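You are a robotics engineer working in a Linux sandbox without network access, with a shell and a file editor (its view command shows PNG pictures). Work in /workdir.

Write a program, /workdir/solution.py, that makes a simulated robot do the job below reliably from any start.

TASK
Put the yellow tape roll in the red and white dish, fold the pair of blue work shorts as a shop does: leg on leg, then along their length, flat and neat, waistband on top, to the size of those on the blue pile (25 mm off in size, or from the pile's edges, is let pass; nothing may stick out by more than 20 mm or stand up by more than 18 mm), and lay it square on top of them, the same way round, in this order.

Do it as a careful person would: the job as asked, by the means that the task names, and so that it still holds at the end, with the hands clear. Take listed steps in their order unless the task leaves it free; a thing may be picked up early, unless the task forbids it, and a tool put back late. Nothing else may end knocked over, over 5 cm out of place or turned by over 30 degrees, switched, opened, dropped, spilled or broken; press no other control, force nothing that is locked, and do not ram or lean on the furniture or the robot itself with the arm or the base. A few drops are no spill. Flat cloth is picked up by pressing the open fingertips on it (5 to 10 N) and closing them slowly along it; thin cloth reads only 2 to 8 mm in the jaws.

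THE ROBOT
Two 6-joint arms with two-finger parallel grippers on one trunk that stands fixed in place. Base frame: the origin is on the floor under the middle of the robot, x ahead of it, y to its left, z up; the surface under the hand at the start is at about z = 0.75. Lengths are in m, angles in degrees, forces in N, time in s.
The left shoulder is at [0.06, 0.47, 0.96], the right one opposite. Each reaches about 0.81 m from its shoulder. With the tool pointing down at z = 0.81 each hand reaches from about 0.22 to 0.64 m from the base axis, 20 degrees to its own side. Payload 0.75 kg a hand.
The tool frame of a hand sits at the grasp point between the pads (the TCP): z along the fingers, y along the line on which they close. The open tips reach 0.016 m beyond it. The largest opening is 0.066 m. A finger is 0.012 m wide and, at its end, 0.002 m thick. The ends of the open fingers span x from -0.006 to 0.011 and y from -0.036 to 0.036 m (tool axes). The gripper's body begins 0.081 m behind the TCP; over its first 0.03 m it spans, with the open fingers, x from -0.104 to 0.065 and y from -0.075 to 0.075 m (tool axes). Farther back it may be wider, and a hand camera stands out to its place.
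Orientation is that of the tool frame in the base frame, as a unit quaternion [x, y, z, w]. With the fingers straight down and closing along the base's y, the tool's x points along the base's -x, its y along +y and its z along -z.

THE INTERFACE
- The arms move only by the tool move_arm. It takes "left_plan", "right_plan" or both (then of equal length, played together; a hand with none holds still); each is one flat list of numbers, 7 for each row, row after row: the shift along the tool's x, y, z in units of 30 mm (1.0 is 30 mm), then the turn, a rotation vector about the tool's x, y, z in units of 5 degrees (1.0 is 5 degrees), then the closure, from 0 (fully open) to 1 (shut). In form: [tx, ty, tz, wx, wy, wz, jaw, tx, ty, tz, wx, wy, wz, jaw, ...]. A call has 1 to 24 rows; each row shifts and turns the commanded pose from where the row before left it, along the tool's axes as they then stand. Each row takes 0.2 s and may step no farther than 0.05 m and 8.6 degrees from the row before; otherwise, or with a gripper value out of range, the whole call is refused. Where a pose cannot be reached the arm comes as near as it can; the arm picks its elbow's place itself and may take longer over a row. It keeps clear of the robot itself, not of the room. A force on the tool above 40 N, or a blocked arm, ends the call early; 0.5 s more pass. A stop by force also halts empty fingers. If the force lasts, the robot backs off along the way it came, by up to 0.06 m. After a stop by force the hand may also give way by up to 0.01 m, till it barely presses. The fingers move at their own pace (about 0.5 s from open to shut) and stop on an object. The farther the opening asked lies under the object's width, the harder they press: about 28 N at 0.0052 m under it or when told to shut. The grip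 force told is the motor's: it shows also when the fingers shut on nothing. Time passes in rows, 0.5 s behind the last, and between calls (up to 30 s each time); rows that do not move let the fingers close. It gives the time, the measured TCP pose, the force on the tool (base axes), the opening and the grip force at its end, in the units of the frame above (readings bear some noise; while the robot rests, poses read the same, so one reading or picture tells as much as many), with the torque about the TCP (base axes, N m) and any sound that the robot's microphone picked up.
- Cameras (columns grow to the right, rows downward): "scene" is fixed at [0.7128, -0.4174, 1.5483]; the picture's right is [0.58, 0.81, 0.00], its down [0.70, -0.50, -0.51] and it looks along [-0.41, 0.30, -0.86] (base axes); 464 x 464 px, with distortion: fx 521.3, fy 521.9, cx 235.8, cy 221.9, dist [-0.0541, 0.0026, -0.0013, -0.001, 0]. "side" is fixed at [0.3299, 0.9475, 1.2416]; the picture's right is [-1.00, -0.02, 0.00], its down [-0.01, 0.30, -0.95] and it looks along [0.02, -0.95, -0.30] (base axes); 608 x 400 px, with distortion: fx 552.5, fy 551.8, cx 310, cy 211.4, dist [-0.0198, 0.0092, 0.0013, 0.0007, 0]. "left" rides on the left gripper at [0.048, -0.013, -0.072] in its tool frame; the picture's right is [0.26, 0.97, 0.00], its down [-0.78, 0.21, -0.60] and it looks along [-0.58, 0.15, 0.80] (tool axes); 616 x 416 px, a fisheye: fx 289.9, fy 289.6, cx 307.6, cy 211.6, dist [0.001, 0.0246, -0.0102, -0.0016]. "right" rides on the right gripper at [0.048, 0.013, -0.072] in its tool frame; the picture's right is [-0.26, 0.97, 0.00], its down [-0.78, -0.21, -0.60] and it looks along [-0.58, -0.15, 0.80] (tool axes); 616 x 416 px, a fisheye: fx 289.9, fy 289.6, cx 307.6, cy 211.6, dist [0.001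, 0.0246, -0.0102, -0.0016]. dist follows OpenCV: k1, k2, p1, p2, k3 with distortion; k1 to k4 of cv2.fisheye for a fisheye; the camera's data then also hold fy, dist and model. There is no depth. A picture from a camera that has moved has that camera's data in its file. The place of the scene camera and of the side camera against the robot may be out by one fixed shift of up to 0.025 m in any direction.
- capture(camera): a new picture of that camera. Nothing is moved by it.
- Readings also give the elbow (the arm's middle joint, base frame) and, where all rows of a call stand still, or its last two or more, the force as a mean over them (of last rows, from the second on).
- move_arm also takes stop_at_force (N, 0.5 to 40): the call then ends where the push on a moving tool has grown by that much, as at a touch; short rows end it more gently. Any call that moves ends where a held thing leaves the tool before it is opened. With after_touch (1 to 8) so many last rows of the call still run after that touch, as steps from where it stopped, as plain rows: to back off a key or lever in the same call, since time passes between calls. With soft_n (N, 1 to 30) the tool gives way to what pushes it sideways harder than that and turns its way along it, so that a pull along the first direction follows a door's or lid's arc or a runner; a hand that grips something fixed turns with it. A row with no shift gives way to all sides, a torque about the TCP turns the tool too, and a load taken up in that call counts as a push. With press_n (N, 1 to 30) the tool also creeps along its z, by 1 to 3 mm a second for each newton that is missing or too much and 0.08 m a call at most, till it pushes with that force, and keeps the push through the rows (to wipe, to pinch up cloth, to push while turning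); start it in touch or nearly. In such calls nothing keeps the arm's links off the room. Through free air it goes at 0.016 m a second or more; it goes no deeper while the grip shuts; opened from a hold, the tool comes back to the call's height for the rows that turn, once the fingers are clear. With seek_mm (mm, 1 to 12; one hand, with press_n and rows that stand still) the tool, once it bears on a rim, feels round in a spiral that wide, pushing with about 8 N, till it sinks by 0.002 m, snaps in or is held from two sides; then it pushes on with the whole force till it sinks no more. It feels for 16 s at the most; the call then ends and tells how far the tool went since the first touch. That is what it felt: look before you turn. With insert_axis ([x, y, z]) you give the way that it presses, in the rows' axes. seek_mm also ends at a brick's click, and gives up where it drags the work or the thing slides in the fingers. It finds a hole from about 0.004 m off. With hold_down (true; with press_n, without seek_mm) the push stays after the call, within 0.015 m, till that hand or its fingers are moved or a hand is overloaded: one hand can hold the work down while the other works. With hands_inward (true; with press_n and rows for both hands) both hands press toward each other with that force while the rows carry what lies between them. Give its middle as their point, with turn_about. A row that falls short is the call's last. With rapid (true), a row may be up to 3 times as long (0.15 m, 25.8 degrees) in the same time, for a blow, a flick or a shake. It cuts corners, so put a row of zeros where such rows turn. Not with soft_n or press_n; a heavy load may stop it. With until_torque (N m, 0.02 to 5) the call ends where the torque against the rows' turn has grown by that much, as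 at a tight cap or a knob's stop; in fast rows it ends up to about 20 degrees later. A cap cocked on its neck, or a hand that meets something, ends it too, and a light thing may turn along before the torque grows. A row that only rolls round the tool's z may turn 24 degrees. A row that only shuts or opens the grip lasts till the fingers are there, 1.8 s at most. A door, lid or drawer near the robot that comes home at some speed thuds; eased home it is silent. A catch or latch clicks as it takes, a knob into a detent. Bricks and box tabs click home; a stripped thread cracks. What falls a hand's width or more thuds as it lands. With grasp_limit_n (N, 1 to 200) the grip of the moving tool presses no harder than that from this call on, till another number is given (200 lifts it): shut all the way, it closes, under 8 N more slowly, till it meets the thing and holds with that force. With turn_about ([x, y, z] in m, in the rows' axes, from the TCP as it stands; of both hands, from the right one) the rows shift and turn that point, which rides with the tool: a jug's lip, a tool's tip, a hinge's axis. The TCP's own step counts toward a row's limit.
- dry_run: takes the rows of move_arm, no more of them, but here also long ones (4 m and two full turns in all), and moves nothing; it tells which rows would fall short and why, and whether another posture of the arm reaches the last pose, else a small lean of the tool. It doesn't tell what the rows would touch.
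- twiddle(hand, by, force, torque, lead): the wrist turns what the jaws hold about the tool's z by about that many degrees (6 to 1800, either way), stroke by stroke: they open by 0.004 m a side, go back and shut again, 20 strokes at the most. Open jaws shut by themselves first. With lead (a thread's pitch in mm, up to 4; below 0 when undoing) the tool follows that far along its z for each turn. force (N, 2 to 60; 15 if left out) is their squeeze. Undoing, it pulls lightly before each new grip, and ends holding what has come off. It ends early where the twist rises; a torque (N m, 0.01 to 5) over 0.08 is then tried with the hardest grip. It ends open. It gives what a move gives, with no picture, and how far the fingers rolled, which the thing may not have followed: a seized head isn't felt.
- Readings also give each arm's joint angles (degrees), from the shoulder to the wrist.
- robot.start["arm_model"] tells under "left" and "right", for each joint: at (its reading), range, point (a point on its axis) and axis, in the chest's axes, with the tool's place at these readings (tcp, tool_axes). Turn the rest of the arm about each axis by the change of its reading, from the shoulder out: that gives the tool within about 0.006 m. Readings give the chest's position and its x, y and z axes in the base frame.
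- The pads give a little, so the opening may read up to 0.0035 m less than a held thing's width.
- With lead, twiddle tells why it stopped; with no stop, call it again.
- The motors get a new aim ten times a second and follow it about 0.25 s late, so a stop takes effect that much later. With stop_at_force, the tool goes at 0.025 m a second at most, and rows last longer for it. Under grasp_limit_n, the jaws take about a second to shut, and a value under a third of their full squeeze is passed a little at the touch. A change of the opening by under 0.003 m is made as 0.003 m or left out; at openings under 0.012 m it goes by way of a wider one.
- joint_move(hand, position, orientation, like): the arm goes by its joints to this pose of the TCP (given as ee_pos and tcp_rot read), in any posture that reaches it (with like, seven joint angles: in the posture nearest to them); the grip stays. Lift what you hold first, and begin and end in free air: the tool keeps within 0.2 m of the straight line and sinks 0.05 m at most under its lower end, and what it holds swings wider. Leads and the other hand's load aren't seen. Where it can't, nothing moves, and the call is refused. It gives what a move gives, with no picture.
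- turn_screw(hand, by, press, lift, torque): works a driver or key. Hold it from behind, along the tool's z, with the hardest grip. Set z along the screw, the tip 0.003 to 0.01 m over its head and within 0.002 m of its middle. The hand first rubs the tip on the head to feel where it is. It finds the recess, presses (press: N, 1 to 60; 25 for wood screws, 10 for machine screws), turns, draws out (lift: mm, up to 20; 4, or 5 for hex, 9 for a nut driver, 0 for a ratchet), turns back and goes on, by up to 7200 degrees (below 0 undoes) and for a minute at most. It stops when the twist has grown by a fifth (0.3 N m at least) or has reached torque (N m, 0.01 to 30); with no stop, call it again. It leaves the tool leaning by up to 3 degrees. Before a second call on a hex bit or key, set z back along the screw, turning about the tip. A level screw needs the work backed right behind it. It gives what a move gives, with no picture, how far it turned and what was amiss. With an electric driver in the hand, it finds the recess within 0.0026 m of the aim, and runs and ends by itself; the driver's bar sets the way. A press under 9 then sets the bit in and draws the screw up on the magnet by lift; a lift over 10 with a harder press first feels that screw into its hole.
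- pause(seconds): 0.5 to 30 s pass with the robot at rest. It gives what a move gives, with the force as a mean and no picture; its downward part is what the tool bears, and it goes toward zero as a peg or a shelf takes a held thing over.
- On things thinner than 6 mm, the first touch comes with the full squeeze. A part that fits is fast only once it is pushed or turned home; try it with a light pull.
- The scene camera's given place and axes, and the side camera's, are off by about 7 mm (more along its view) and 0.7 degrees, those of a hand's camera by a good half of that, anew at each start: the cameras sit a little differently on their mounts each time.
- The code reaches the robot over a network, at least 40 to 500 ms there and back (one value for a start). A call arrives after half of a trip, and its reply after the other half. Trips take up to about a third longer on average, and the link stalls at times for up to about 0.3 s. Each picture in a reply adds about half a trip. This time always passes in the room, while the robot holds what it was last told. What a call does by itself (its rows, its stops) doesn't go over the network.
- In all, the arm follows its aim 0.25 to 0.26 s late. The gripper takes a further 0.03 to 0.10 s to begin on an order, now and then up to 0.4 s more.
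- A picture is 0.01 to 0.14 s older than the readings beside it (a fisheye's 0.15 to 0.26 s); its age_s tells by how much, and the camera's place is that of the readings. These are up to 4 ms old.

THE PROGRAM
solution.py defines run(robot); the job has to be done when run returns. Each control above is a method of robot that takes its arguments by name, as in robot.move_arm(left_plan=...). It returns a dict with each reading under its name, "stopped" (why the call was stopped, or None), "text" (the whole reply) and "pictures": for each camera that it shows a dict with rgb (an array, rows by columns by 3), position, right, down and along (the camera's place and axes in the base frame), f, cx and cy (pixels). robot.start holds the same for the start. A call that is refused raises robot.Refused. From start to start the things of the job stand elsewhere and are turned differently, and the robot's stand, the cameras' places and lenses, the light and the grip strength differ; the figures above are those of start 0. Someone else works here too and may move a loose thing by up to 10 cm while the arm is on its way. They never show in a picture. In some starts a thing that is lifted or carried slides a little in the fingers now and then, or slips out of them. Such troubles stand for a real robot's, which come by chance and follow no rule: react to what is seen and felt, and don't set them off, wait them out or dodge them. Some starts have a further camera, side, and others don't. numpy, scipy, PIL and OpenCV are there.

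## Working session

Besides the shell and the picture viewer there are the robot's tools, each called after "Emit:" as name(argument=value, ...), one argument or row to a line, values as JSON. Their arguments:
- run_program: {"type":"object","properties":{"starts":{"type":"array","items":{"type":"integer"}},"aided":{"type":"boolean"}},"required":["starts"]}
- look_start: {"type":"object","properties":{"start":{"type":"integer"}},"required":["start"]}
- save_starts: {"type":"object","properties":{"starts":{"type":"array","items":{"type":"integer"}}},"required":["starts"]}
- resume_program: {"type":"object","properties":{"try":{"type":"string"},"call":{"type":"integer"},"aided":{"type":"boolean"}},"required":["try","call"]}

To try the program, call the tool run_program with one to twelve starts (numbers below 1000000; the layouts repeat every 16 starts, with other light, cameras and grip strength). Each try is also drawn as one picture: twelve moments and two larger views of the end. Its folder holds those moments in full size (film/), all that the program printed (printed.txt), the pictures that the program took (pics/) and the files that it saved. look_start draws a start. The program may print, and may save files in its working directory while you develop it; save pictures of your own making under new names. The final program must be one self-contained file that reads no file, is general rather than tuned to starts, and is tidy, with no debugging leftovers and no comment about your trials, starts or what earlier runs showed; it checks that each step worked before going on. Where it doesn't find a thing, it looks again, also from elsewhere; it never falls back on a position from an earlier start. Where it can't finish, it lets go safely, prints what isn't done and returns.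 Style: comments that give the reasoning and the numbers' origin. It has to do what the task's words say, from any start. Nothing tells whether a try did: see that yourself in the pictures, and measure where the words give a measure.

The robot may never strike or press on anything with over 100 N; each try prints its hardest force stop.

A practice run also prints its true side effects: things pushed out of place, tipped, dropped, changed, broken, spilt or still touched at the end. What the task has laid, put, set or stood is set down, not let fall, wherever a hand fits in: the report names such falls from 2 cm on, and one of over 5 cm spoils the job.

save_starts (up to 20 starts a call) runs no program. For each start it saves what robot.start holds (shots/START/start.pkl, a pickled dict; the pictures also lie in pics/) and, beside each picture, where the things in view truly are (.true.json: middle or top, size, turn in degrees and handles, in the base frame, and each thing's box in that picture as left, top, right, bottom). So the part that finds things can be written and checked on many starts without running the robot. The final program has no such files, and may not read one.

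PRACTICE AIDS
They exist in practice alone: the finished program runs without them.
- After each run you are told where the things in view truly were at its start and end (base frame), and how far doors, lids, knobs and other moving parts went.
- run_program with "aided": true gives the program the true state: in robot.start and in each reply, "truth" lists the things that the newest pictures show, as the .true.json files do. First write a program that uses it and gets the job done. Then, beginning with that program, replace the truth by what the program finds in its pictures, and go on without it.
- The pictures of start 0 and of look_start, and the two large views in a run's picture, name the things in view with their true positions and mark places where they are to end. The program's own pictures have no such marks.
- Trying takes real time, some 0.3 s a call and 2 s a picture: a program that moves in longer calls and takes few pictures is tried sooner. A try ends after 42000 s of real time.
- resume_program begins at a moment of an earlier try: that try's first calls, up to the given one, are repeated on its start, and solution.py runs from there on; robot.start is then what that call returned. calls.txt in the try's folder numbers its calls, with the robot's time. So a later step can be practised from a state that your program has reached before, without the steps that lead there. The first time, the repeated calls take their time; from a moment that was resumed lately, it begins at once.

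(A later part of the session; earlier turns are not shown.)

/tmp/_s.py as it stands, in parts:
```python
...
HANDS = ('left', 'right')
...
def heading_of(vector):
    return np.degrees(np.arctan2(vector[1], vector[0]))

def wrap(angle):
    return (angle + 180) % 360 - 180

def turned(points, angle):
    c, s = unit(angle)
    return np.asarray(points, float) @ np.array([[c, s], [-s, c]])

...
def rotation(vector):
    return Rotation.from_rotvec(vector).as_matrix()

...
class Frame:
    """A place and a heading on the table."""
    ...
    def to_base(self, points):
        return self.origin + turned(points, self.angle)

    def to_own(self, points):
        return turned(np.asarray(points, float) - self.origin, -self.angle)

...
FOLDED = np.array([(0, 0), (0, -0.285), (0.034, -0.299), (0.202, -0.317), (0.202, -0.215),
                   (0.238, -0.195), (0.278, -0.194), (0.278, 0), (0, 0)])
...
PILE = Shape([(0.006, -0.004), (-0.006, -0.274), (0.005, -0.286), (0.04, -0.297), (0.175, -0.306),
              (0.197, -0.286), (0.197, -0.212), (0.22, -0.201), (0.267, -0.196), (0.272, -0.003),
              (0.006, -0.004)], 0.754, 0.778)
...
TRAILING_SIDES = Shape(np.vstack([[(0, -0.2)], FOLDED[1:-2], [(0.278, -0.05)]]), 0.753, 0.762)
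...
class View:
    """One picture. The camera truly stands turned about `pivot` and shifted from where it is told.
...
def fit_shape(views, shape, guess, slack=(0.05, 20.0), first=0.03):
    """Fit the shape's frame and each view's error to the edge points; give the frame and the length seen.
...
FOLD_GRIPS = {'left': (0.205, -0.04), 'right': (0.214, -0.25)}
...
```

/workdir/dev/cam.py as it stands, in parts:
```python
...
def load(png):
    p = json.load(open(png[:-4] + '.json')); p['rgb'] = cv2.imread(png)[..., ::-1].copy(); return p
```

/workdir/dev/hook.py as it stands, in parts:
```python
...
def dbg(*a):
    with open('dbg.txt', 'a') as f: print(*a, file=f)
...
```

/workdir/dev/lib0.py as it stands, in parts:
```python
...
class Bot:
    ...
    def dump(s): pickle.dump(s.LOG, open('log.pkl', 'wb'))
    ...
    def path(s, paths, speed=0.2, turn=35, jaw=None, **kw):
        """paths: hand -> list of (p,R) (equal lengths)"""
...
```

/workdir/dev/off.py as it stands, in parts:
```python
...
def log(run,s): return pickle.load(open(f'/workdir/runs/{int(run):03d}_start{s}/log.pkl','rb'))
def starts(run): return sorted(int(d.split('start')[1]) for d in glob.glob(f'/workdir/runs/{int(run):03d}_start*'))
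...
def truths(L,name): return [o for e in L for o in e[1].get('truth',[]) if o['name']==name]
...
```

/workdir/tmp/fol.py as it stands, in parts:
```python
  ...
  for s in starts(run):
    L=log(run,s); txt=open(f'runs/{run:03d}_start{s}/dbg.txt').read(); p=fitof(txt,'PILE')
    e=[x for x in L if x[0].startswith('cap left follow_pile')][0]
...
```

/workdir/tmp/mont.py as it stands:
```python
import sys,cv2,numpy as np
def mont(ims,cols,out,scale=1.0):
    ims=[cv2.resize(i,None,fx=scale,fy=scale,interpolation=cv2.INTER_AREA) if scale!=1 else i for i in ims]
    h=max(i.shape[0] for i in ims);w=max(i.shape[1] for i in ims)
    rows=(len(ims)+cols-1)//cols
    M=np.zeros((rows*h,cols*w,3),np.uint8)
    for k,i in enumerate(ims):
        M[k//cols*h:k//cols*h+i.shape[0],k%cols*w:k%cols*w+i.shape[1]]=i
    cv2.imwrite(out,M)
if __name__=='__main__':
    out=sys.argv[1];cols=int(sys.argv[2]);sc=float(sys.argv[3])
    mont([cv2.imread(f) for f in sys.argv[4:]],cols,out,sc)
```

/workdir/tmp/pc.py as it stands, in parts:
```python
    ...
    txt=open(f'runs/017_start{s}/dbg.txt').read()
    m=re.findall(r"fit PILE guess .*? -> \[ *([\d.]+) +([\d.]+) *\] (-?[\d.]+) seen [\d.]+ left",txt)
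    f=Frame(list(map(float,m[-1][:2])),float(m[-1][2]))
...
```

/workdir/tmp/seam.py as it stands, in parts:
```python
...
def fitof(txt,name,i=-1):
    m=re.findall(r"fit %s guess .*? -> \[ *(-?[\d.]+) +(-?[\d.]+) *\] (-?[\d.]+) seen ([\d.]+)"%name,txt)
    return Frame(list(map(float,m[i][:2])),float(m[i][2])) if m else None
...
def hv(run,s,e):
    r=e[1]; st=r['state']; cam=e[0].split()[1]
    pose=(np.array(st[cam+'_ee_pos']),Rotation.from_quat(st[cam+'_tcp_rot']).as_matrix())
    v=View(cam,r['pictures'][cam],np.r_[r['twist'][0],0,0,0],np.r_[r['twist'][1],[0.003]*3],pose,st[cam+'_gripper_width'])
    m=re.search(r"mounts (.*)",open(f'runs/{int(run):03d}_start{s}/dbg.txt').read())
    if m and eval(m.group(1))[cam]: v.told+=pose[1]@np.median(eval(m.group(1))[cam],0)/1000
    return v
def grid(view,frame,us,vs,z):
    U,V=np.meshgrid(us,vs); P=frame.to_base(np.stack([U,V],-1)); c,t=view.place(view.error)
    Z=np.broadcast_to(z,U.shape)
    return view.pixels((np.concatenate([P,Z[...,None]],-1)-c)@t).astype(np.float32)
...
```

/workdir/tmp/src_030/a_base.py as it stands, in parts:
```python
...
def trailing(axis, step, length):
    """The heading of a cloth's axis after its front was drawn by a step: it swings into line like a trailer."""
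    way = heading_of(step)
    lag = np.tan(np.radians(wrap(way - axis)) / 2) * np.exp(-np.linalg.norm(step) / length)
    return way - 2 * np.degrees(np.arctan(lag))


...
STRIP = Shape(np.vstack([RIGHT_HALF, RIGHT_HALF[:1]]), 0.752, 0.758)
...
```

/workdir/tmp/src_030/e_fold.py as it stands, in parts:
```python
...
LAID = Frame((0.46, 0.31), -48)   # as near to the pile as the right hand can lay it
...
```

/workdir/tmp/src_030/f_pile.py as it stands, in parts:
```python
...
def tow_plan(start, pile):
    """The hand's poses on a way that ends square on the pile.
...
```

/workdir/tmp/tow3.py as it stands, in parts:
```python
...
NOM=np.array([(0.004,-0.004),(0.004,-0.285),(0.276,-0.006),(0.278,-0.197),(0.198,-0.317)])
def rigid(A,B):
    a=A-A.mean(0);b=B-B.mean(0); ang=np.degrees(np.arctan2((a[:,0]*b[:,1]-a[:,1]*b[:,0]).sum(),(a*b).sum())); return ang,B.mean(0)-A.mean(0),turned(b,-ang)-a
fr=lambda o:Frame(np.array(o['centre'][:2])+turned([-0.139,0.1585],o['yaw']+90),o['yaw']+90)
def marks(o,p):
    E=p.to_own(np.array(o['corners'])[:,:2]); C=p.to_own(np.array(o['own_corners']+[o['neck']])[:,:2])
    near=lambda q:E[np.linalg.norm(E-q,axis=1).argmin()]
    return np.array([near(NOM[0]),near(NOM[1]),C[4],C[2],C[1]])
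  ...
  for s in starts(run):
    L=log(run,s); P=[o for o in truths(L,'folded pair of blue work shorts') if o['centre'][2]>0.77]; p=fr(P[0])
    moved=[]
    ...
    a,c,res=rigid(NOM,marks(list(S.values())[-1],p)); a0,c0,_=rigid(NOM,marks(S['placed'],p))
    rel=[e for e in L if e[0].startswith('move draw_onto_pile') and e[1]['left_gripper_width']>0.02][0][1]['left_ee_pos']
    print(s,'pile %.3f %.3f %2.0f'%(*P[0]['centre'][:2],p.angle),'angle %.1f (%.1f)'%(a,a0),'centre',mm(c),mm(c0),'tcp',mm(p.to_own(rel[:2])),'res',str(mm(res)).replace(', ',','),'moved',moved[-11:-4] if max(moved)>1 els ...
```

```bash
cd /workdir; cat > tmp/scat.py <<'E'
import sys,re; sys.path.insert(0,'dev'); sys.path.insert(0,'tmp')
runs=sys.argv[1:]; sys.argv=['x','30']
from tow3 import *
for run in map(int,runs):
  rows=[]
  for s in starts(run):
    try: L=log(run,s)
    except: continue
    P=[o for o in truths(L,'folded pair of blue work shorts') if o['centre'][2]>0.77]; p=fr(P[0])
    sh=lambda e:([o for o in e[1].get('truth',[]) if o['name'].startswith('pair')]+[None])[0]
    S={e[0].split()[2]:sh(e) for e in L if e[0].startswith('cap') and sh(e)}
    if 'placed' not in S: continue
    a,c,res=rigid(NOM,marks(S['placed'],p))
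    D=[e for e in L if e[0].startswith('move draw_onto_pile')]
    def hd(o):
        if o is None: return np.nan,np.nan,np.nan
        C=p.to_own(np.array(o['own_corners']+[o['neck']])[:,:2])
        return wrap(heading_of(C[4]-C[1])-heading_of(NOM[2]-NOM[4])),wrap(heading_of(C[4]-C[2])-heading_of(NOM[2]-NOM[3])),np.linalg.norm(C[4]-C[1])*1000
    def mid(e):
        o=sh(e)
        if o is None: return np.nan
        return heading_of(p.to_own(np.array(e[1]['left_ee_pos'][:2]))-p.to_own(np.array(o['centre'][:2])))
    txt='%d/%3d lay %2d final %5.1f | laid %5.1f'%(run,s,s%16,a,hd(S['folded'])[0]+p.angle+48)
    for e in D:
        q=p.to_own(np.array(e[1]['left_ee_pos'][:2]))
        txt+=' | %s z%d h %.1f'%(str(mm(q)).replace(', ',','),e[1]['left_ee_pos'][2]*1000,hd(sh(e))[0])
        if e[1]['left_gripper_width']>0.02 or q[0]<0.06: break
    rows.append((a,txt+' | placed h %.1f'%hd(S['placed'])[0]+' w %.1f'%(D[0][1]['left_gripper_width']*1000)))
  for r in sorted(rows): print(r[1])
E
python3 tmp/scat.py 30 29 27
```

```text
30/ 99 lay  3 final  -4.8 | laid  -5.1 | [304,-234] z894 h -67.0 | [55,-58] z836 h -7.7 | placed h -4.8 w 9.2
30/103 lay  7 final  -2.1 | laid  -0.9 | [296,-233] z892 h -54.9 | [38,-67] z833 h -1.9 | placed h -1.7 w 6.0
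30/109 lay 13 final  -1.9 | laid  -3.0 | [305,-232] z897 h -61.0 | [47,-62] z833 h -2.4 | placed h -0.6 w 6.2
30/124 lay 12 final  -1.3 | laid  -1.2 | [301,-232] z897 h -58.6 | [49,-64] z834 h -5.1 | placed h -2.8 w 5.9
30/115 lay  3 final  -1.2 | laid  -2.8 | [307,-234] z893 h -64.3 | [54,-58] z834 h -6.3 | placed h -1.9 w 6.4
30/111 lay 15 final  -0.5 | laid  -0.6 | [303,-232] z897 h -64.2 | [49,-58] z836 h -3.0 | placed h -1.2 w 6.0
30/ 95 lay 15 final  -0.1 | laid  -1.0 | [304,-237] z897 h -66.0 | [55,-57] z833 h -4.9 | placed h -0.3 w 6.2
30/110 lay 14 final   0.0 | laid   4.7 | [301,-231] z908 h -66.8 | [52,-52] z827 h -2.6 | placed h 2.9 w 4.2
30/108 lay 12 final   2.0 | laid  -0.3 | [305,-234] z895 h -56.0 | [52,-62] z834 h 0.3 | placed h 1.9 w 7.3
30/ 85 lay  5 final   2.2 | laid   3.2 | [294,-227] z893 h -49.5 | [41,-58] z835 h 4.2 | placed h 4.2 w 6.1
30/ 96 lay  0 final   7.0 | laid   6.1 | [299,-232] z894 h -48.4 | [45,-60] z833 h 3.5 | placed h 6.6 w 6.5
30/100 lay  4 final   8.5 | laid   3.8 | [306,-226] z896 h -51.5 | [48,-57] z835 h 4.1 | placed h 7.6 w 7.2
29/ 93 lay 13 final  -2.5 | laid  -3.6 | [291,-255] z895 h -66.7 | [49,-61] z836 h -5.7 | placed h -3.1 w 6.2
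29/ 80 lay  0 final  -1.5 | laid   0.6 | [279,-263] z902 h -59.3 | [44,-61] z832 h -5.0 | placed h -2.2 w 6.4
29/ 87 lay  7 final  -1.2 | laid  -3.5 | [277,-259] z893 h -59.0 | [39,-62] z831 h -3.8 | placed h -1.0 w 6.1
29/ 97 lay  1 final  -1.1 | laid  -2.3 | [295,-258] z896 h -67.3 | [52,-64] z835 h -4.6 | placed h -1.0 w 6.1
29/ 90 lay 10 final  -0.9 | laid   2.2 | [302,-241] z894 h -63.4 | [49,-66] z835 h -2.6 | placed h 2.5 w 6.7
29/ 79 lay 15 final  -0.6 | laid  -6.7 | [303,-234] z894 h -71.9 | [49,-57] z835 h -6.8 | placed h -0.7 w 6.1
29/ 83 lay  3 final  -0.0 | laid  -4.1 | [299,-247] z895 h -68.1 | [58,-57] z836 h -6.7 | placed h 0.0 w 5.6
29/ 82 lay  2 final   1.0 | laid  -1.0 | [299,-254] z898 h -66.4 | [58,-63] z835 h -4.6 | placed h 0.1 w 6.3
29/ 91 lay 11 final   1.3 | laid   1.0 | [297,-246] z895 h -61.6 | [55,-63] z835 h -4.5 | placed h 0.8 w 6.3
29/ 92 lay 12 final   1.7 | laid  -2.5 | [286,-257] z897 h -61.9 | [48,-60] z835 h -6.5 | placed h 0.7 w 6.1
29/ 84 lay  4 final   2.9 | laid   1.0 | [291,-252] z896 h -61.7 | [48,-62] z835 h -2.8 | placed h 2.3 w 6.3
29/ 94 lay 14 final   4.5 | laid   9.2 | [308,-220] z901 h -59.1 | [49,-53] z830 h 7.2 | placed h 10.6 w 6.1
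27/ 67 lay  3 final  -0.1 | laid  -5.4 | [308,-228] z894 h -66.7 | [58,-53] z839 h -3.9 | placed h 0.3 w 5.9
27/ 76 lay 12 final   2.0 | laid  -2.9 | [298,-238] z893 h -60.2 | [52,-57] z835 h -2.4 | placed h 1.6 w 6.1
27/ 77 lay 13 final   2.2 | laid   1.4 | [299,-232] z895 h -58.1 | [45,-53] z836 h -1.3 | placed h 2.6 w 6.1
27/ 70 lay  6 final   2.8 | laid  -0.1 | [295,-238] z894 h -54.4 | [49,-57] z834 h 3.6 | placed h 5.4 w 6.4
27/ 75 lay 11 final   3.7 | laid   2.8 | [326,-223] z894 h -61.1 | [67,-52] z834 h -0.8 | [29,-32] z823 h 4.7 | placed h 4.7 w 6.5
27/ 74 lay 10 final   4.0 | laid   0.3 | [310,-213] z889 h -59.5 | [50,-52] z833 h 1.0 | placed h 4.9 w 6.4
27/ 69 lay  5 final   4.3 | laid   3.0 | [294,-231] z895 h -54.5 | [45,-51] z835 h 4.7 | placed h 7.0 w 6.4
27/ 72 lay  8 final   4.4 | laid  -1.0 | [313,-230] z892 h -63.0 | [61,-53] z835 h -2.3 | [30,-37] z823 h 2.3 | placed h 3.2 w 7.0
27/ 71 lay  7 final   5.7 | laid  -2.6 | [288,-240] z896 h -53.5 | [38,-59] z832 h 2.9 | placed h 6.1 w 6.5
27/ 78 lay 14 final   6.3 | laid   6.3 | [320,-197] z895 h -62.0 | [50,-47] z834 h 7.0 | placed h 12.6 w 3.6
27/ 68 lay  4 final   7.2 | laid   4.4 | [297,-232] z896 h -53.8 | [48,-55] z836 h 4.0 | placed h 8.2 w 7.0
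```

```bash
cd /workdir; cat > tmp/scat2.py <<'E'
import sys,re,pickle; sys.path.insert(0,'dev'); sys.path.insert(0,'tmp')
runs=sys.argv[1:]; sys.argv=['x','30']
from tow3 import *
out=[]
for run in map(int,runs):
  rows=[]
  for s in starts(run):
    try: L=log(run,s)
    except: continue
    P=[o for o in truths(L,'folded pair of blue work shorts') if o['centre'][2]>0.77]; p=fr(P[0])
    sh=lambda e:([o for o in e[1].get('truth',[]) if o['name'].startswith('pair')]+[None])[0]
    S={e[0].split()[2]:sh(e) for e in L if e[0].startswith('cap') and sh(e)}
    if 'placed' not in S: continue
    a,c,res=rigid(NOM,marks(S['placed'],p))
    T=open(f'runs/{run:03d}_start{s}/dbg.txt').read()
    m=re.findall(r"fit TRAILING_SIDES .*? -> \[ *([\d.]+) +([\d.]+) *\] (-?[\d.]+) seen ([\d.]+)",T)[-1]; m=list(map(float,m))
    f=Frame(m[:2],m[2])
    e=[e for e in L if e[0].startswith('cap') and 'folded' in e[0]][0]
    hand=np.array(e[1]['state']['left_ee_pos'][:2])
    LA=Frame((0.46,0.31),-48); o=S['folded']
    a0,c0,r0=rigid(NOM,marks(o,LA))
    cen=LA.to_own(np.array(o['centre'][:2]))
    pf=re.findall(r"fit PILE guess .*? -> \[ *([\d.]+) +([\d.]+) *\] (-?[\d.]+) seen [\d.]+ left",T)[-1]
    rec=dict(run=run,s=s,final=a,c=c,laid=a0,c0=c0,cen=cen,fit=f,hand=hand,pile=p,pilefit=Frame(list(map(float,pf[:2])),float(pf[2])),marks=marks(o,LA),seen=m[3],
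      path=[(np.array(e[1]['left_ee_pos']),sh(e)) for e in L if e[0].startswith('move draw_onto_pile')],fmarks=marks(S['placed'],p))
    out.append(rec)
    rows.append((a,'%d/%3d lay %2d final %5.1f c %s | true laid %5.1f c %s cen %s | fit %5.1f seen %.2f mid %s hand-in-fit %s hand %s'%(run,s,s%16,a,mm(c),a0,mm(c0),mm(cen),f.angle+48,m[3],mm(LA.to_own(f.to_base((0.131,-0.155)))),mm(f.to_own(hand)),mm(LA.to_own(hand)))))
  for r in sorted(rows): print(r[1].replace(', ',','))
pickle.dump([{k:((v.origin,v.angle) if isinstance(v,Frame) else v) for k,v in r.items()} for r in out],open('tmp/scat2.pkl','wb'))
E
python3 tmp/scat2.py 30 29 27
```

```text
30/ 99 lay  3 final  -4.8 c [8,-13] | true laid  -4.0 c [-23,-4] cen [94,-140] | fit  -6.8 seen 0.50 mid [103,-168] hand-in-fit [19,-40] hand [5,-41]
30/103 lay  7 final  -2.1 c [-5,0] | true laid   0.4 c [-24,6] cen [92,-135] | fit  -3.9 seen 0.57 mid [112,-150] hand-in-fit [15,-54] hand [4,-41]
30/109 lay 13 final  -1.9 c [1,9] | true laid  -1.9 c [-15,5] cen [94,-133] | fit  -3.3 seen 0.55 mid [120,-140] hand-in-fit [10,-62] hand [5,-40]
30/124 lay 12 final  -1.3 c [-2,-6] | true laid   2.0 c [-27,7] cen [91,-135] | fit  -4.7 seen 0.47 mid [102,-147] hand-in-fit [23,-57] hand [2,-41]
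30/115 lay  3 final  -1.2 c [1,-2] | true laid  -0.6 c [-26,1] cen [90,-140] | fit  -7.0 seen 0.40 mid [96,-164] hand-in-fit [25,-44] hand [5,-41]
30/111 lay 15 final  -0.5 c [-7,-15] | true laid   1.0 c [-31,-5] cen [87,-144] | fit  -5.9 seen 0.50 mid [110,-152] hand-in-fit [15,-55] hand [5,-40]
30/ 95 lay 15 final  -0.1 c [1,-3] | true laid   1.3 c [-30,4] cen [86,-137] | fit  -2.8 seen 0.42 mid [108,-161] hand-in-fit [20,-42] hand [2,-42]
30/110 lay 14 final   0.0 c [3,2] | true laid   3.8 c [-18,16] cen [96,-124] | fit   7.3 seen 0.58 mid [110,-136] hand-in-fit [38,-44] hand [3,-38]
30/108 lay 12 final   2.0 c [-5,4] | true laid   3.4 c [-37,7] cen [82,-134] | fit   3.3 seen 0.49 mid [105,-148] hand-in-fit [37,-42] hand [5,-41]
30/ 85 lay  5 final   2.2 c [-4,6] | true laid   3.2 c [-31,14] cen [85,-129] | fit  -1.0 seen 0.59 mid [104,-151] hand-in-fit [30,-44] hand [5,-39]
30/ 96 lay  0 final   7.0 c [2,11] | true laid   5.8 c [-25,15] cen [90,-131] | fit   3.4 seen 0.53 mid [103,-140] hand-in-fit [36,-50] hand [2,-41]
30/100 lay  4 final   8.5 c [7,15] | true laid   4.7 c [-23,10] cen [91,-133] | fit  -0.6 seen 0.55 mid [107,-150] hand-in-fit [27,-47] hand [4,-40]
29/ 93 lay 13 final  -2.5 c [-4,4] | true laid   0.7 c [-25,9] cen [91,-133] | fit  -5.0 seen 0.43 mid [110,-146] hand-in-fit [16,-59] hand [3,-40]
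29/ 80 lay  0 final  -1.5 c [-4,-6] | true laid   3.6 c [-22,13] cen [94,-132] | fit  -1.2 seen 0.52 mid [105,-147] hand-in-fit [27,-51] hand [3,-41]
29/ 87 lay  7 final  -1.2 c [-9,-1] | true laid  -0.2 c [-27,-1] cen [89,-138] | fit  -4.7 seen 0.49 mid [106,-153] hand-in-fit [22,-53] hand [6,-42]
29/ 97 lay  1 final  -1.1 c [-5,-7] | true laid  -1.0 c [-21,0] cen [92,-138] | fit   0.1 seen 0.52 mid [110,-152] hand-in-fit [27,-44] hand [6,-41]
29/ 90 lay 10 final  -0.9 c [1,6] | true laid   1.9 c [-12,8] cen [101,-133] | fit   3.3 seen 0.59 mid [112,-141] hand-in-fit [30,-49] hand [4,-41]
29/ 79 lay 15 final  -0.6 c [-12,1] | true laid  -2.9 c [-31,-11] cen [90,-144] | fit  -8.5 seen 0.61 mid [106,-164] hand-in-fit [12,-48] hand [4,-41]
29/ 83 lay  3 final  -0.0 c [-8,8] | true laid  -1.4 c [-27,2] cen [92,-139] | fit  -8.7 seen 0.47 mid [101,-166] hand-in-fit [16,-47] hand [5,-42]
29/ 82 lay  2 final   1.0 c [4,-4] | true laid   0.9 c [-19,0] cen [97,-139] | fit  -3.3 seen 0.61 mid [102,-147] hand-in-fit [27,-52] hand [4,-39]
29/ 91 lay 11 final   1.3 c [-3,-5] | true laid   1.9 c [-26,4] cen [91,-137] | fit   0.0 seen 0.60 mid [101,-149] hand-in-fit [35,-48] hand [5,-42]
29/ 92 lay 12 final   1.7 c [-20,20] | true laid   0.4 c [-25,14] cen [90,-130] | fit  -5.4 seen 0.45 mid [102,-150] hand-in-fit [24,-55] hand [5,-41]
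29/ 84 lay  4 final   2.9 c [-6,1] | true laid   3.8 c [-24,12] cen [94,-132] | fit  -4.3 seen 0.52 mid [103,-150] hand-in-fit [22,-54] hand [2,-42]
29/ 94 lay 14 final   4.5 c [-5,19] | true laid   7.1 c [-27,26] cen [88,-119] | fit   9.8 seen 0.50 mid [97,-126] hand-in-fit [55,-51] hand [5,-37]
27/ 67 lay  3 final  -0.1 c [8,5] | true laid  -3.8 c [-29,-3] cen [92,-142] | fit  -8.0 seen 0.54 mid [98,-167] hand-in-fit [21,-47] hand [4,-45]
27/ 76 lay 12 final   2.0 c [9,1] | true laid  -0.1 c [-28,-2] cen [93,-137] | fit  -5.3 seen 0.60 mid [102,-147] hand-in-fit [23,-57] hand [4,-40]
27/ 77 lay 13 final   2.2 c [0,10] | true laid   1.6 c [-18,5] cen [93,-135] | fit   4.2 seen 0.47 mid [111,-151] hand-in-fit [33,-36] hand [5,-39]
27/ 70 lay  6 final   2.8 c [0,7] | true laid   0.3 c [-36,-1] cen [82,-142] | fit   0.1 seen 0.52 mid [89,-149] hand-in-fit [47,-45] hand [5,-40]
27/ 75 lay 11 final   3.7 c [3,25] | true laid   2.1 c [-26,14] cen [91,-129] | fit  -0.9 seen 0.51 mid [106,-141] hand-in-fit [28,-58] hand [5,-42]
27/ 74 lay 10 final   4.0 c [10,14] | true laid  -0.3 c [-12,0] cen [99,-143] | fit   1.8 seen 0.58 mid [109,-149] hand-in-fit [32,-43] hand [6,-40]
27/ 69 lay  5 final   4.3 c [5,14] | true laid   3.5 c [-26,10] cen [90,-132] | fit  -0.1 seen 0.52 mid [101,-150] hand-in-fit [35,-44] hand [4,-38]
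27/ 72 lay  8 final   4.4 c [5,6] | true laid   0.7 c [-28,-2] cen [88,-141] | fit  -4.3 seen 0.60 mid [99,-155] hand-in-fit [27,-50] hand [4,-42]
27/ 71 lay  7 final   5.7 c [10,12] | true laid  -0.6 c [-20,1] cen [93,-139] | fit  -4.0 seen 0.49 mid [110,-157] hand-in-fit [16,-45] hand [3,-40]
27/ 78 lay 14 final   6.3 c [10,17] | true laid   2.8 c [-22,17] cen [96,-122] | fit   5.9 seen 0.54 mid [112,-140] hand-in-fit [35,-43] hand [6,-39]
27/ 68 lay  4 final   7.2 c [6,12] | true laid   4.1 c [-19,9] cen [98,-134] | fit   2.6 seen 0.58 mid [105,-148] hand-in-fit [36,-44] hand [5,-42]
```

```bash
cd /workdir; cat > tmp/scat3.py <<'E'
import numpy as np,pickle,re
exec(''.join(open('tmp/src_030/'+f).read() for f in ('a_base.py','b_vision.py','c_arms.py','d_tape.py','e_fold.py','f_pile.py')))
np.set_printoptions(precision=2,suppress=True,linewidth=200)
R=pickle.load(open('tmp/scat2.pkl','rb'))
for r in R:
    r['pile']=Frame(*r['pile']); r['pilefit']=Frame(*r['pilefit']); r['fit']=Frame(*r['fit'])
    pts=[p[:2] for p,o in r['path']]
    way=[r['hand'],pts[0]]
    if r['run']==30:
        pl=np.array([p[0][:2] for p in tow_plan(r['hand'],r['pilefit'])]); way.append(pl[17]+(pts[1]-pl[19]))
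    way+= [pts[1],pts[-2]]
    r['way']=np.array(way)
    T=open(f"runs/{r['run']:03d}_start{r['s']}/dbg.txt").read()
    m=re.findall(r"fit STRIP .*left w=\[(.*?)\].*right w=\[(.*?)\] dp.*scene",T)[-1]
    r['wl'],r['wr']=[np.array(x.split(),float) for x in m]
def model(r,L,axis,h0):
    a=-48+h0+axis
    for st in np.diff(r['way'],axis=0): a=trailing(a,st,L)
    return a-axis-r['pile'].angle
y=np.array([r['final'] for r in R])
feats={'none':lambda r:[], 'laid':lambda r:[r['laid']],'fit':lambda r:[r['fit'].angle+48],
 'fitmid':lambda r:list(1000*LAID.to_own(r['fit'].to_base((0.131,-0.155)))),
 'fitmid_v':lambda r:[1000*LAID.to_own(r['fit'].to_base((0.131,-0.155)))[1]],
 'fit+mid':lambda r:[r['fit'].angle+48]+list(1000*LAID.to_own(r['fit'].to_base((0.131,-0.155)))),
 'cen':lambda r:list(1000*r['cen']),'laid+c':lambda r:[r['laid']]+list(1000*r['c0']),'wl':lambda r:list(r['wl']),'wr':lambda r:list(r['wr']),'wl+wr':lambda r:list(r['wl'])+list(r['wr']),
 'fit+wl':lambda r:[r['fit'].angle+48]+list(r['wl']),'laid+wl':lambda r:[r['laid']]+list(r['wl']),
 'marks':lambda r:list(1000*r['marks'][1:].ravel()),'endu':lambda r:[1000*r['marks'][1,0]],'neckv':lambda r:[1000*r['marks'][2,1]]}
if __name__=='__main__':
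  for name,f in feats.items():
    best=None
    for L in (0.1,0.13,0.156,0.18,0.2,0.23,0.26,0.3):
        m=np.array([model(r,L,134.5,0) for r in R]); A=np.array([f(r)+[1] for r in R])
        x=np.linalg.lstsq(A,y-m,rcond=None)[0]; res=y-m-A@x; H=np.diag(A@np.linalg.pinv(A)); loo=np.sqrt(np.mean((res/(1-H))**2))
        if best is None or loo<best[0]: best=(loo,L,x,res)
    print('%-9s loo %.2f L %.3f'%(name,*best[:2]),best[2],'max %.1f'%abs(best[3]).max())
E
python3 tmp/scat3.py
```

```text
none      loo 2.83 L 0.156 [3.42] max 7.0
laid      loo 1.82 L 0.156 [0.85 2.33] max 4.8
fit       loo 2.29 L 0.180 [0.41 7.54] max 6.2
fitmid    loo 2.53 L 0.156 [-0.07  0.16 35.43] max 7.1
fitmid_v  loo 2.52 L 0.156 [ 0.15 26.15] max 6.9
fit+mid   loo 2.37 L 0.180 [ 0.39 -0.06  0.02 17.79] max 6.3
cen       loo 2.56 L 0.156 [-0.12  0.22 44.77] max 6.6
laid+c    loo 1.87 L 0.156 [ 1.06  0.01 -0.08  2.84] max 4.8
wl        loo 2.52 L 0.156 [-0.11  0.77  0.2   2.69] max 6.6
wr        loo 2.76 L 0.156 [-0.54  1.1  -0.34  3.73] max 6.9
wl+wr     loo 2.33 L 0.180 [ 0.29  1.   -0.28 -0.65  1.62 -0.48  7.17] max 5.0
fit+wl    loo 2.27 L 0.180 [0.34 0.13 0.59 0.13 7.03] max 5.8
laid+wl   loo 2.00 L 0.156 [ 0.76 -0.08  0.18  0.03  2.27] max 4.3
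marks     loo 1.68 L 0.180 [  0.    -0.07  -0.29  -0.     0.1   -0.08   0.12  -0.02 -10.73] max 4.1
endu      loo 2.77 L 0.156 [0.11 5.98] max 6.3
neckv     loo 2.09 L 0.156 [0.13 3.13] max 5.4
```

```bash
cd /workdir; sed -n 1,25p tmp/seam.py; sed -n 9,37p src/b_vision.py; sed -n 72,82p src/b_vision.py
```

```text
import sys,re; sys.path.insert(0,'dev'); sys.path.insert(0,'tmp')
from off import *
from mont import mont
def fitof(txt,name,i=-1):
    m=re.findall(r"fit %s guess .*? -> \[ *(-?[\d.]+) +(-?[\d.]+) *\] (-?[\d.]+) seen ([\d.]+)"%name,txt)
    return Frame(list(map(float,m[i][:2])),float(m[i][2])) if m else None
fr=lambda o:Frame(np.array(o['centre'][:2])+turned([-0.139,0.1585],o['yaw']+90),o['yaw']+90)
def hv(run,s,e):
    r=e[1]; st=r['state']; cam=e[0].split()[1]
    pose=(np.array(st[cam+'_ee_pos']),Rotation.from_quat(st[cam+'_tcp_rot']).as_matrix())
    v=View(cam,r['pictures'][cam],np.r_[r['twist'][0],0,0,0],np.r_[r['twist'][1],[0.003]*3],pose,st[cam+'_gripper_width'])
    m=re.search(r"mounts (.*)",open(f'runs/{int(run):03d}_start{s}/dbg.txt').read())
    if m and eval(m.group(1))[cam]: v.told+=pose[1]@np.median(eval(m.group(1))[cam],0)/1000
    return v
def grid(view,frame,us,vs,z):
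    U,V=np.meshgrid(us,vs); P=frame.to_base(np.stack([U,V],-1)); c,t=view.place(view.error)
    Z=np.broadcast_to(z,U.shape)
    return view.pixels((np.concatenate([P,Z[...,None]],-1)-c)@t).astype(np.float32)
if __name__=='__main__':
    run=int(sys.argv[1]); ims=[]
    for s in starts(run):
        L=log(run,s); txt=open(f'runs/{run:03d}_start{s}/dbg.txt').read()
        es=[e for e in L if re.match('cap left '+sys.argv[2],e[0])]
        if not es: continue
        e=es[-1]; v=hv(run,s,e); p=fitof(txt,'PILE')
class View:
    """One picture. The camera truly stands turned about `pivot` and shifted from where it is told.

    `error` holds that turn (a rotation vector in the base's axes) and the shift, `doubt` the
    standard deviation of each of the six numbers.
    """

    def __init__(self, camera, picture, error, doubt, hand_pose=None, opening=OPEN):
        self.camera = camera
        self.told = np.array(picture['position'], float)
        self.axes = np.array([picture['right'], picture['down'], picture['along']], float)
        self.lens = np.array([[picture['f'], 0, picture['cx']],
                              [0, picture.get('fy', picture['f']), picture['cy']], [0, 0, 1]], float)
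        self.fisheye = picture.get('model') == 'fisheye'
        self.distortion = np.array(picture.get('dist', np.zeros(5)), float)
        self.pivot = self.told if hand_pose is None else hand_pose[0]
        self.error = np.array(error, float)
        self.doubt = np.array(doubt, float)
        self.rgb = cv2.GaussianBlur(np.asarray(picture['rgb'], np.float32), (0, 0), 0.8)
        self.clear = np.ones(self.rgb.shape[:2], np.uint8)
        if hand_pose is not None:
            self.hide_fingers(hand_pose, opening)
        red, green, blue = np.moveaxis(self.rgb, 2, 0)
        # Ratios don't change with the light: the cloth has about +0.15, the wood -0.15 to -0.35
        # and the grey robot about 0. Only the tape has far more green than its red and blue.
        self.blueness = (blue - red) / (blue + red + 12)
        self.yellowness = (2 * green - red - blue) / (red + 10)
        self.cloth = (self.blueness > 0.06) & (blue - red > 7) & (green > red) & (green < 1.05 * blue)

        return rays / np.linalg.norm(rays, axis=1)[:, None]

    def place(self, error):
        turn = rotation(error[:3])
        return self.pivot + turn @ (self.told - self.pivot) + error[3:], turn

    def on_plane(self, directions, height, error):
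        centre, turn = self.place(error)
        rays = directions @ turn.T
        return centre[:2] + rays[:, :2] * ((height - centre[2]) / np.minimum(rays[:, 2], -0.05))[:, None]
```

```bash
cd /workdir; cat > tmp/skew.py <<'E'
import sys,re,pickle,copy; sys.path.insert(0,'dev'); sys.path.insert(0,'tmp')
from seam import *
out=[]
for run in (27,29,30):
  for s in starts(run):
    try: L=log(run,s)
    except: continue
    txt=open(f'runs/{run:03d}_start{s}/dbg.txt').read(); f0=fitof(txt,'STRIP')
    if f0 is None: continue
    es={e[0].split()[1]:e for e in L if re.match('cap (left|right) find_strip',e[0])}
    rec=dict(run=run,s=s,f0=(f0.origin,f0.angle))
    o=[o for o in es['left'][1]['truth'] if o['name'].startswith('pair')][0]
    rec['truth']=np.array(o['own_corners']+[o['neck']])
    for h in HANDS:
        v=hv(run,s,es[h]); f,seen=fit_shape([v],STRIP,f0,first=0.02); rec[h]=(f.origin,f.angle,seen,v.error.copy())
    vs=[hv(run,s,es[h]) for h in HANDS]
    for v in vs: v.doubt[3:]=0.01
    f,seen=fit_shape(vs,STRIP,f0,first=0.02); rec['wide']=(f.origin,f.angle,[v.error.copy() for v in vs])
    cl=[e for e in L if e[0].startswith('move clamp') or e[0].startswith('move pinch')]
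    k=[i for i,e in enumerate(L) if e[0].startswith('move fold_along_length')][0]
    last=[e for e in L[:k] if e[0].startswith('move clamp')]
    rec['tips']={}
    for e in last:
        for h in HANDS:
            if e[1][h+'_ee_pos'][2]<0.79:
                ax=Rotation.from_quat(e[1][h+'_tcp_rot']).as_matrix(); rec['tips'][h]=(np.array(e[1][h+'_ee_pos']),ax)
    out.append(rec)
pickle.dump(out,open('tmp/skew.pkl','wb'))
E
time python3 tmp/skew.py
cat > tmp/skew2.py <<'E'
import sys; sys.path.insert(0,'tmp')
from scat3 import *
K={(r['run'],r['s']):r for r in pickle.load(open('tmp/skew.pkl','rb'))}
mm=lambda a:np.round(np.array(a)*1000).astype(int).tolist()
rows=[]
for r in R:
    k=K[r['run'],r['s']]; f0=Frame(*k['f0']); du={}; dw={}; dt={}
    T=k['truth']; tf=Frame((0,0),heading_of(T[2,:2]-T[1,:2])-heading_of(np.array([0.48,0.317-0.194]))); tf.origin=(T[1,:2]+T[2,:2])/2-turned([0.24,-0.2555],tf.angle)
    for i,h in enumerate(HANDS):
        p,ax=k['tips'][h]; tip=(p+rotation(k[h][3][:3])@ax@[0.003,0,0.016])[:2]
        du[h]=Frame(*k[h][:2]).to_own(tip+k[h][3][3:5])-FOLD_GRIPS[h]
        dw[h]=Frame(*k['wide'][:2]).to_own(tip+k['wide'][2][i][3:5])-FOLD_GRIPS[h]
        dt[h]=f0.to_own(tip)-FOLD_GRIPS[h]
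    r.update(du=du,dw=dw,dt=dt,ferr=f0.angle-tf.angle,res=r['final']-model(r,0.156,134.5,0)-3.4)
    # top half against the lower one
    r['neck']=tf.to_own(T[4,:2])-(0.48,0)
    rows.append((r['s']%16,'%d/%3d lay %2d laid %5.1f res %5.1f | ferr %4.1f neck %s | joint L%s R%s | own L%s R%s | wide L%s R%s'%(r['run'],r['s'],r['s']%16,r['laid'],r['res'],r['ferr'],mm(r['neck']),*[mm(d[h]) for d in(dt,du,dw) for h in HANDS])))
for x in sorted(rows): print(x[1].replace(', ',','))
for tgt in('laid','res'):
  y=np.array([r[tgt] for r in R])
  for name,f in {'none':lambda r:[],'joint':lambda r:[1000*(r['dt']['left'][0]-r['dt']['right'][0])],'own':lambda r:[1000*(r['du']['left'][0]-r['du']['right'][0])],'wide':lambda r:[1000*(r['dw']['left'][0]-r['dw']['right'][0])],
    'own4':lambda r:list(1000*np.r_[r['du']['left'],r['du']['right']]),'wide4':lambda r:list(1000*np.r_[r['dw']['left'],r['dw']['right']]),'ferr':lambda r:[r['ferr']],'neck':lambda r:list(1000*r['neck'])}.items():
    A=np.array([f(r)+[1] for r in R]); x=np.linalg.lstsq(A,y,rcond=None)[0]; res=y-A@x; H=np.diag(A@np.linalg.pinv(A))
    print(tgt,name,'loo %.2f'%np.sqrt(np.mean((res/(1-H))**2)),x)
E
python3 tmp/skew2.py
```

```text
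real	0m4.817s
user	0m4.616s
sys	0m0.304s
Traceback (most recent call last):
  File "/workdir/tmp/skew2.py", line 10, in <module>
    p,ax=k['tips'][h]; tip=(p+rotation(k[h][3][:3])@ax@[0.003,0,0.016])[:2]
         ~~~~~~~~~^^^
KeyError: 'left'
```

```bash
cd /workdir; sed -i "s/last=\[e for e in L\[:k\] if e\[0\].startswith('move clamp')\]/last=[e for e in L[:k] if re.match('move (clamp|pinch:)',e[0])]/; s/\[2\]<0.79:/[2]<0.792:/" tmp/skew.py; python3 tmp/skew.py; python3 tmp/skew2.py
```

```text
29/ 80 lay  0 laid   3.6 res  -1.3 | ferr  0.9 neck [-3,-2] | joint L[0,3] R[3,1] | own L[1,8] R[3,-7] | wide L[0,6] R[2,-5]
30/ 96 lay  0 laid   5.8 res   6.6 | ferr -0.4 neck [-3,0] | joint L[3,3] R[2,2] | own L[3,13] R[3,-2] | wide L[4,13] R[3,-1]
29/ 97 lay  1 laid  -1.0 res  -3.2 | ferr  0.8 neck [-4,-10] | joint L[0,-1] R[3,1] | own L[4,-5] R[-1,3] | wide L[1,-3] R[0,5]
29/ 82 lay  2 laid   0.9 res  -1.2 | ferr -0.8 neck [-2,-5] | joint L[1,0] R[1,4] | own L[6,2] R[-4,1] | wide L[3,3] R[-4,3]
27/ 67 lay  3 laid  -3.8 res  -3.6 | ferr -0.3 neck [-4,2] | joint L[-2,2] R[3,2] | own L[5,8] R[-4,0] | wide L[3,5] R[-3,-1]
29/ 83 lay  3 laid  -1.4 res  -3.0 | ferr -0.4 neck [-3,1] | joint L[3,2] R[3,1] | own L[10,10] R[-2,-4] | wide L[4,8] R[-2,-3]
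30/ 99 lay  3 laid  -4.0 res  -4.2 | ferr -0.2 neck [-4,2] | joint L[0,1] R[2,2] | own L[5,5] R[1,3] | wide L[3,2] R[1,0]
30/115 lay  3 laid  -0.6 res  -1.8 | ferr -0.9 neck [-4,-2] | joint L[-1,-7] R[8,0] | own L[3,2] R[4,-2] | wide L[0,-3] R[4,-1]
27/ 68 lay  4 laid   4.1 res   3.3 | ferr -1.0 neck [-4,0] | joint L[0,1] R[4,-1] | own L[5,8] R[0,-6] | wide L[3,7] R[1,-3]
29/ 84 lay  4 laid   3.8 res   0.7 | ferr -1.7 neck [-4,-9] | joint L[0,4] R[2,1] | own L[10,15] R[-7,-8] | wide L[7,12] R[-5,-6]
30/100 lay  4 laid   4.7 res   7.0 | ferr -2.0 neck [-4,-4] | joint L[1,2] R[1,0] | own L[7,11] R[-8,-6] | wide L[4,9] R[-6,-4]
27/ 69 lay  5 laid   3.5 res   2.2 | ferr -1.8 neck [-3,-6] | joint L[1,2] R[2,1] | own L[4,5] R[-2,-8] | wide L[5,16] R[-1,-5]
30/ 85 lay  5 laid   3.2 res   2.8 | ferr -1.6 neck [-3,-5] | joint L[2,2] R[5,4] | own L[8,8] R[-1,-5] | wide L[6,9] R[0,-1]
27/ 70 lay  6 laid   0.3 res   0.3 | ferr -0.7 neck [-2,-5] | joint L[1,2] R[1,2] | own L[3,1] R[-2,-2] | wide L[2,8] R[-1,2]
27/ 71 lay  7 laid  -0.6 res   3.2 | ferr -0.3 neck [-11,-1] | joint L[0,0] R[2,3] | own L[7,15] R[-2,-10] | wide L[1,13] R[-1,-4]
29/ 87 lay  7 laid  -0.2 res  -2.2 | ferr -0.5 neck [-3,-3] | joint L[-1,1] R[-1,0] | own L[1,15] R[-1,-11] | wide L[-1,12] R[-1,-8]
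30/103 lay  7 laid   0.4 res  -0.4 | ferr -0.6 neck [-5,4] | joint L[0,1] R[1,0] | own L[0,12] R[2,-8] | wide L[-3,9] R[2,-5]
27/ 72 lay  8 laid   0.7 res   0.2 | ferr  0.4 neck [-3,2] | joint L[2,2] R[0,1] | own L[8,1] R[-5,1] | wide L[6,2] R[-4,3]
27/ 74 lay 10 laid  -0.3 res   1.0 | ferr -0.2 neck [-7,-1] | joint L[0,-4] R[6,1] | own L[4,-1] R[1,-5] | wide L[0,0] R[2,0]
29/ 90 lay 10 laid   1.9 res  -0.9 | ferr -0.2 neck [-3,0] | joint L[0,2] R[3,3] | own L[1,7] R[2,-3] | wide L[0,7] R[2,-1]
27/ 75 lay 11 laid   2.1 res  -0.8 | ferr -0.9 neck [-5,-1] | joint L[0,2] R[2,1] | own L[11,10] R[-3,-4] | wide L[4,10] R[-2,-1]
29/ 91 lay 11 laid   1.9 res  -0.2 | ferr  0.1 neck [-4,0] | joint L[2,1] R[0,3] | own L[5,4] R[-3,-2] | wide L[2,4] R[-2,1]
27/ 76 lay 12 laid  -0.1 res  -1.4 | ferr -0.3 neck [-4,4] | joint L[-1,-2] R[6,2] | own L[5,0] R[2,-1] | wide L[1,0] R[3,1]
29/ 92 lay 12 laid   0.4 res  -2.0 | ferr  0.9 neck [-3,-1] | joint L[1,-1] R[1,0] | own L[4,5] R[-3,-5] | wide L[2,3] R[-3,-6]
30/108 lay 12 laid   3.4 res   1.8 | ferr -1.4 neck [-3,-2] | joint L[2,2] R[2,2] | own L[9,6] R[-4,-3] | wide L[6,7] R[-2,1]
30/124 lay 12 laid   2.0 res  -1.2 | ferr -0.3 neck [-4,-4] | joint L[0,1] R[1,-1] | own L[10,20] R[-5,-8] | wide L[7,16] R[-3,-7]
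27/ 77 lay 13 laid   1.6 res  -2.2 | ferr  1.2 neck [-4,-3] | joint L[2,0] R[1,3] | own L[5,9] R[-1,-2] | wide L[3,7] R[-1,0]
29/ 93 lay 13 laid   0.7 res  -3.1 | ferr  0.1 neck [-4,-20] | joint L[3,-2] R[2,1] | own L[11,5] R[-5,-2] | wide L[8,4] R[-4,-1]
30/109 lay 13 laid  -1.9 res  -2.1 | ferr -0.1 neck [-1,-1] | joint L[1,-1] R[-5,1] | own L[8,5] R[-11,-3] | wide L[3,3] R[-10,-2]
27/ 78 lay 14 laid   2.8 res   3.0 | ferr -0.1 neck [-3,3] | joint L[-3,3] R[-3,1] | own L[6,7] R[-13,-4] | wide L[3,8] R[-12,-1]
29/ 94 lay 14 laid   7.1 res   4.9 | ferr  0.5 neck [-3,-12] | joint L[0,1] R[2,2] | own L[10,-7] R[-8,-9] | wide L[8,5] R[-6,-5]
30/110 lay 14 laid   3.8 res   0.7 | ferr  1.7 neck [-4,-2] | joint L[-1,4] R[1,3] | own L[7,9] R[-8,-6] | wide L[6,8] R[-7,-4]
29/ 79 lay 15 laid  -2.9 res  -3.3 | ferr -0.1 neck [-3,-1] | joint L[1,2] R[2,3] | own L[2,3] R[2,0] | wide L[1,3] R[2,3]
30/ 95 lay 15 laid   1.3 res  -0.3 | ferr  0.3 neck [-3,-10] | joint L[-1,0] R[2,1] | own L[3,0] R[3,0] | wide L[5,-1] R[2,-2]
30/111 lay 15 laid   1.0 res   1.1 | ferr  0.6 neck [-3,5] | joint L[2,0] R[1,0] | own L[-1,-1] R[3,3] | wide L[1,-2] R[3,2]
laid none loo 2.59 [1.27]
laid joint loo 2.68 [0.07 1.37]
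laid own loo 2.61 [0.09 0.61]
laid wide loo 2.49 [0.16 0.53]
laid own4 loo 2.66 [ 0.1  -0.09 -0.02 -0.37 -0.03]
laid wide4 loo 2.38 [ 0.4   0.1   0.08 -0.18 -0.73]
laid ferr loo 2.64 [-0.44  1.15]
laid neck loo 2.67 [ 0.16 -0.13  1.55]
res none loo 2.83 [0.02]
res joint loo 2.90 [0.05 0.08]
res own loo 2.88 [ 0.07 -0.54]
res wide loo 2.81 [ 0.12 -0.55]
res own4 loo 3.03 [-0.03 -0.07 -0.1  -0.32 -0.73]
res wide4 loo 2.94 [ 0.2   0.18  0.01  0.   -1.66]
res ferr loo 2.74 [-1.15 -0.29]
res neck loo 3.00 [-0.3  -0.02 -1.13]
```

```bash
cd /workdir; cat > tmp/cf.py <<'E'
import sys,re,pickle; sys.path.insert(0,'dev'); sys.path.insert(0,'tmp')
from seam import *
LA=Frame((0.46,0.31),-48)
def views(run,s):
    L=log(run,s); es={e[0].split()[1]:e for e in L if re.match('cap (scene|right) check_fold',e[0])}
    r=es['scene'][1]
    return [hv(run,s,es['right']),View('scene',r['pictures']['scene'],*r['twist'])],L
if __name__=='__main__':
    ims=[]
    for run,s in ((30,100),(30,99),(30,96),(30,111)):
        vs,L=views(run,s)
        e=[e for e in L if re.match('cap left folded',e[0])][0]; vs.append(hv(run,s,e))
        for v in vs:
            us=np.arange(-0.1,0.36,0.0012); ws=np.arange(0.08,-0.38,-0.0012)
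            g=grid(v,LA,us,ws,0.758); im=cv2.remap(np.clip(v.rgb[...,::-1]*1.2,0,255).astype(np.uint8),g[...,0],g[...,1],cv2.INTER_LINEAR)
            P=np.c_[(FOLDED[:,0]-0.02+0.1)/0.0012,(0.08-FOLDED[:,1])/0.0012].astype(np.int32); cv2.polylines(im,[P],False,(0,0,255),1)
            ims.append(im)
    mont(ims,3,'tmp/m.png',0.85)
E
python3 tmp/cf.py
```

```text
(no output)
```

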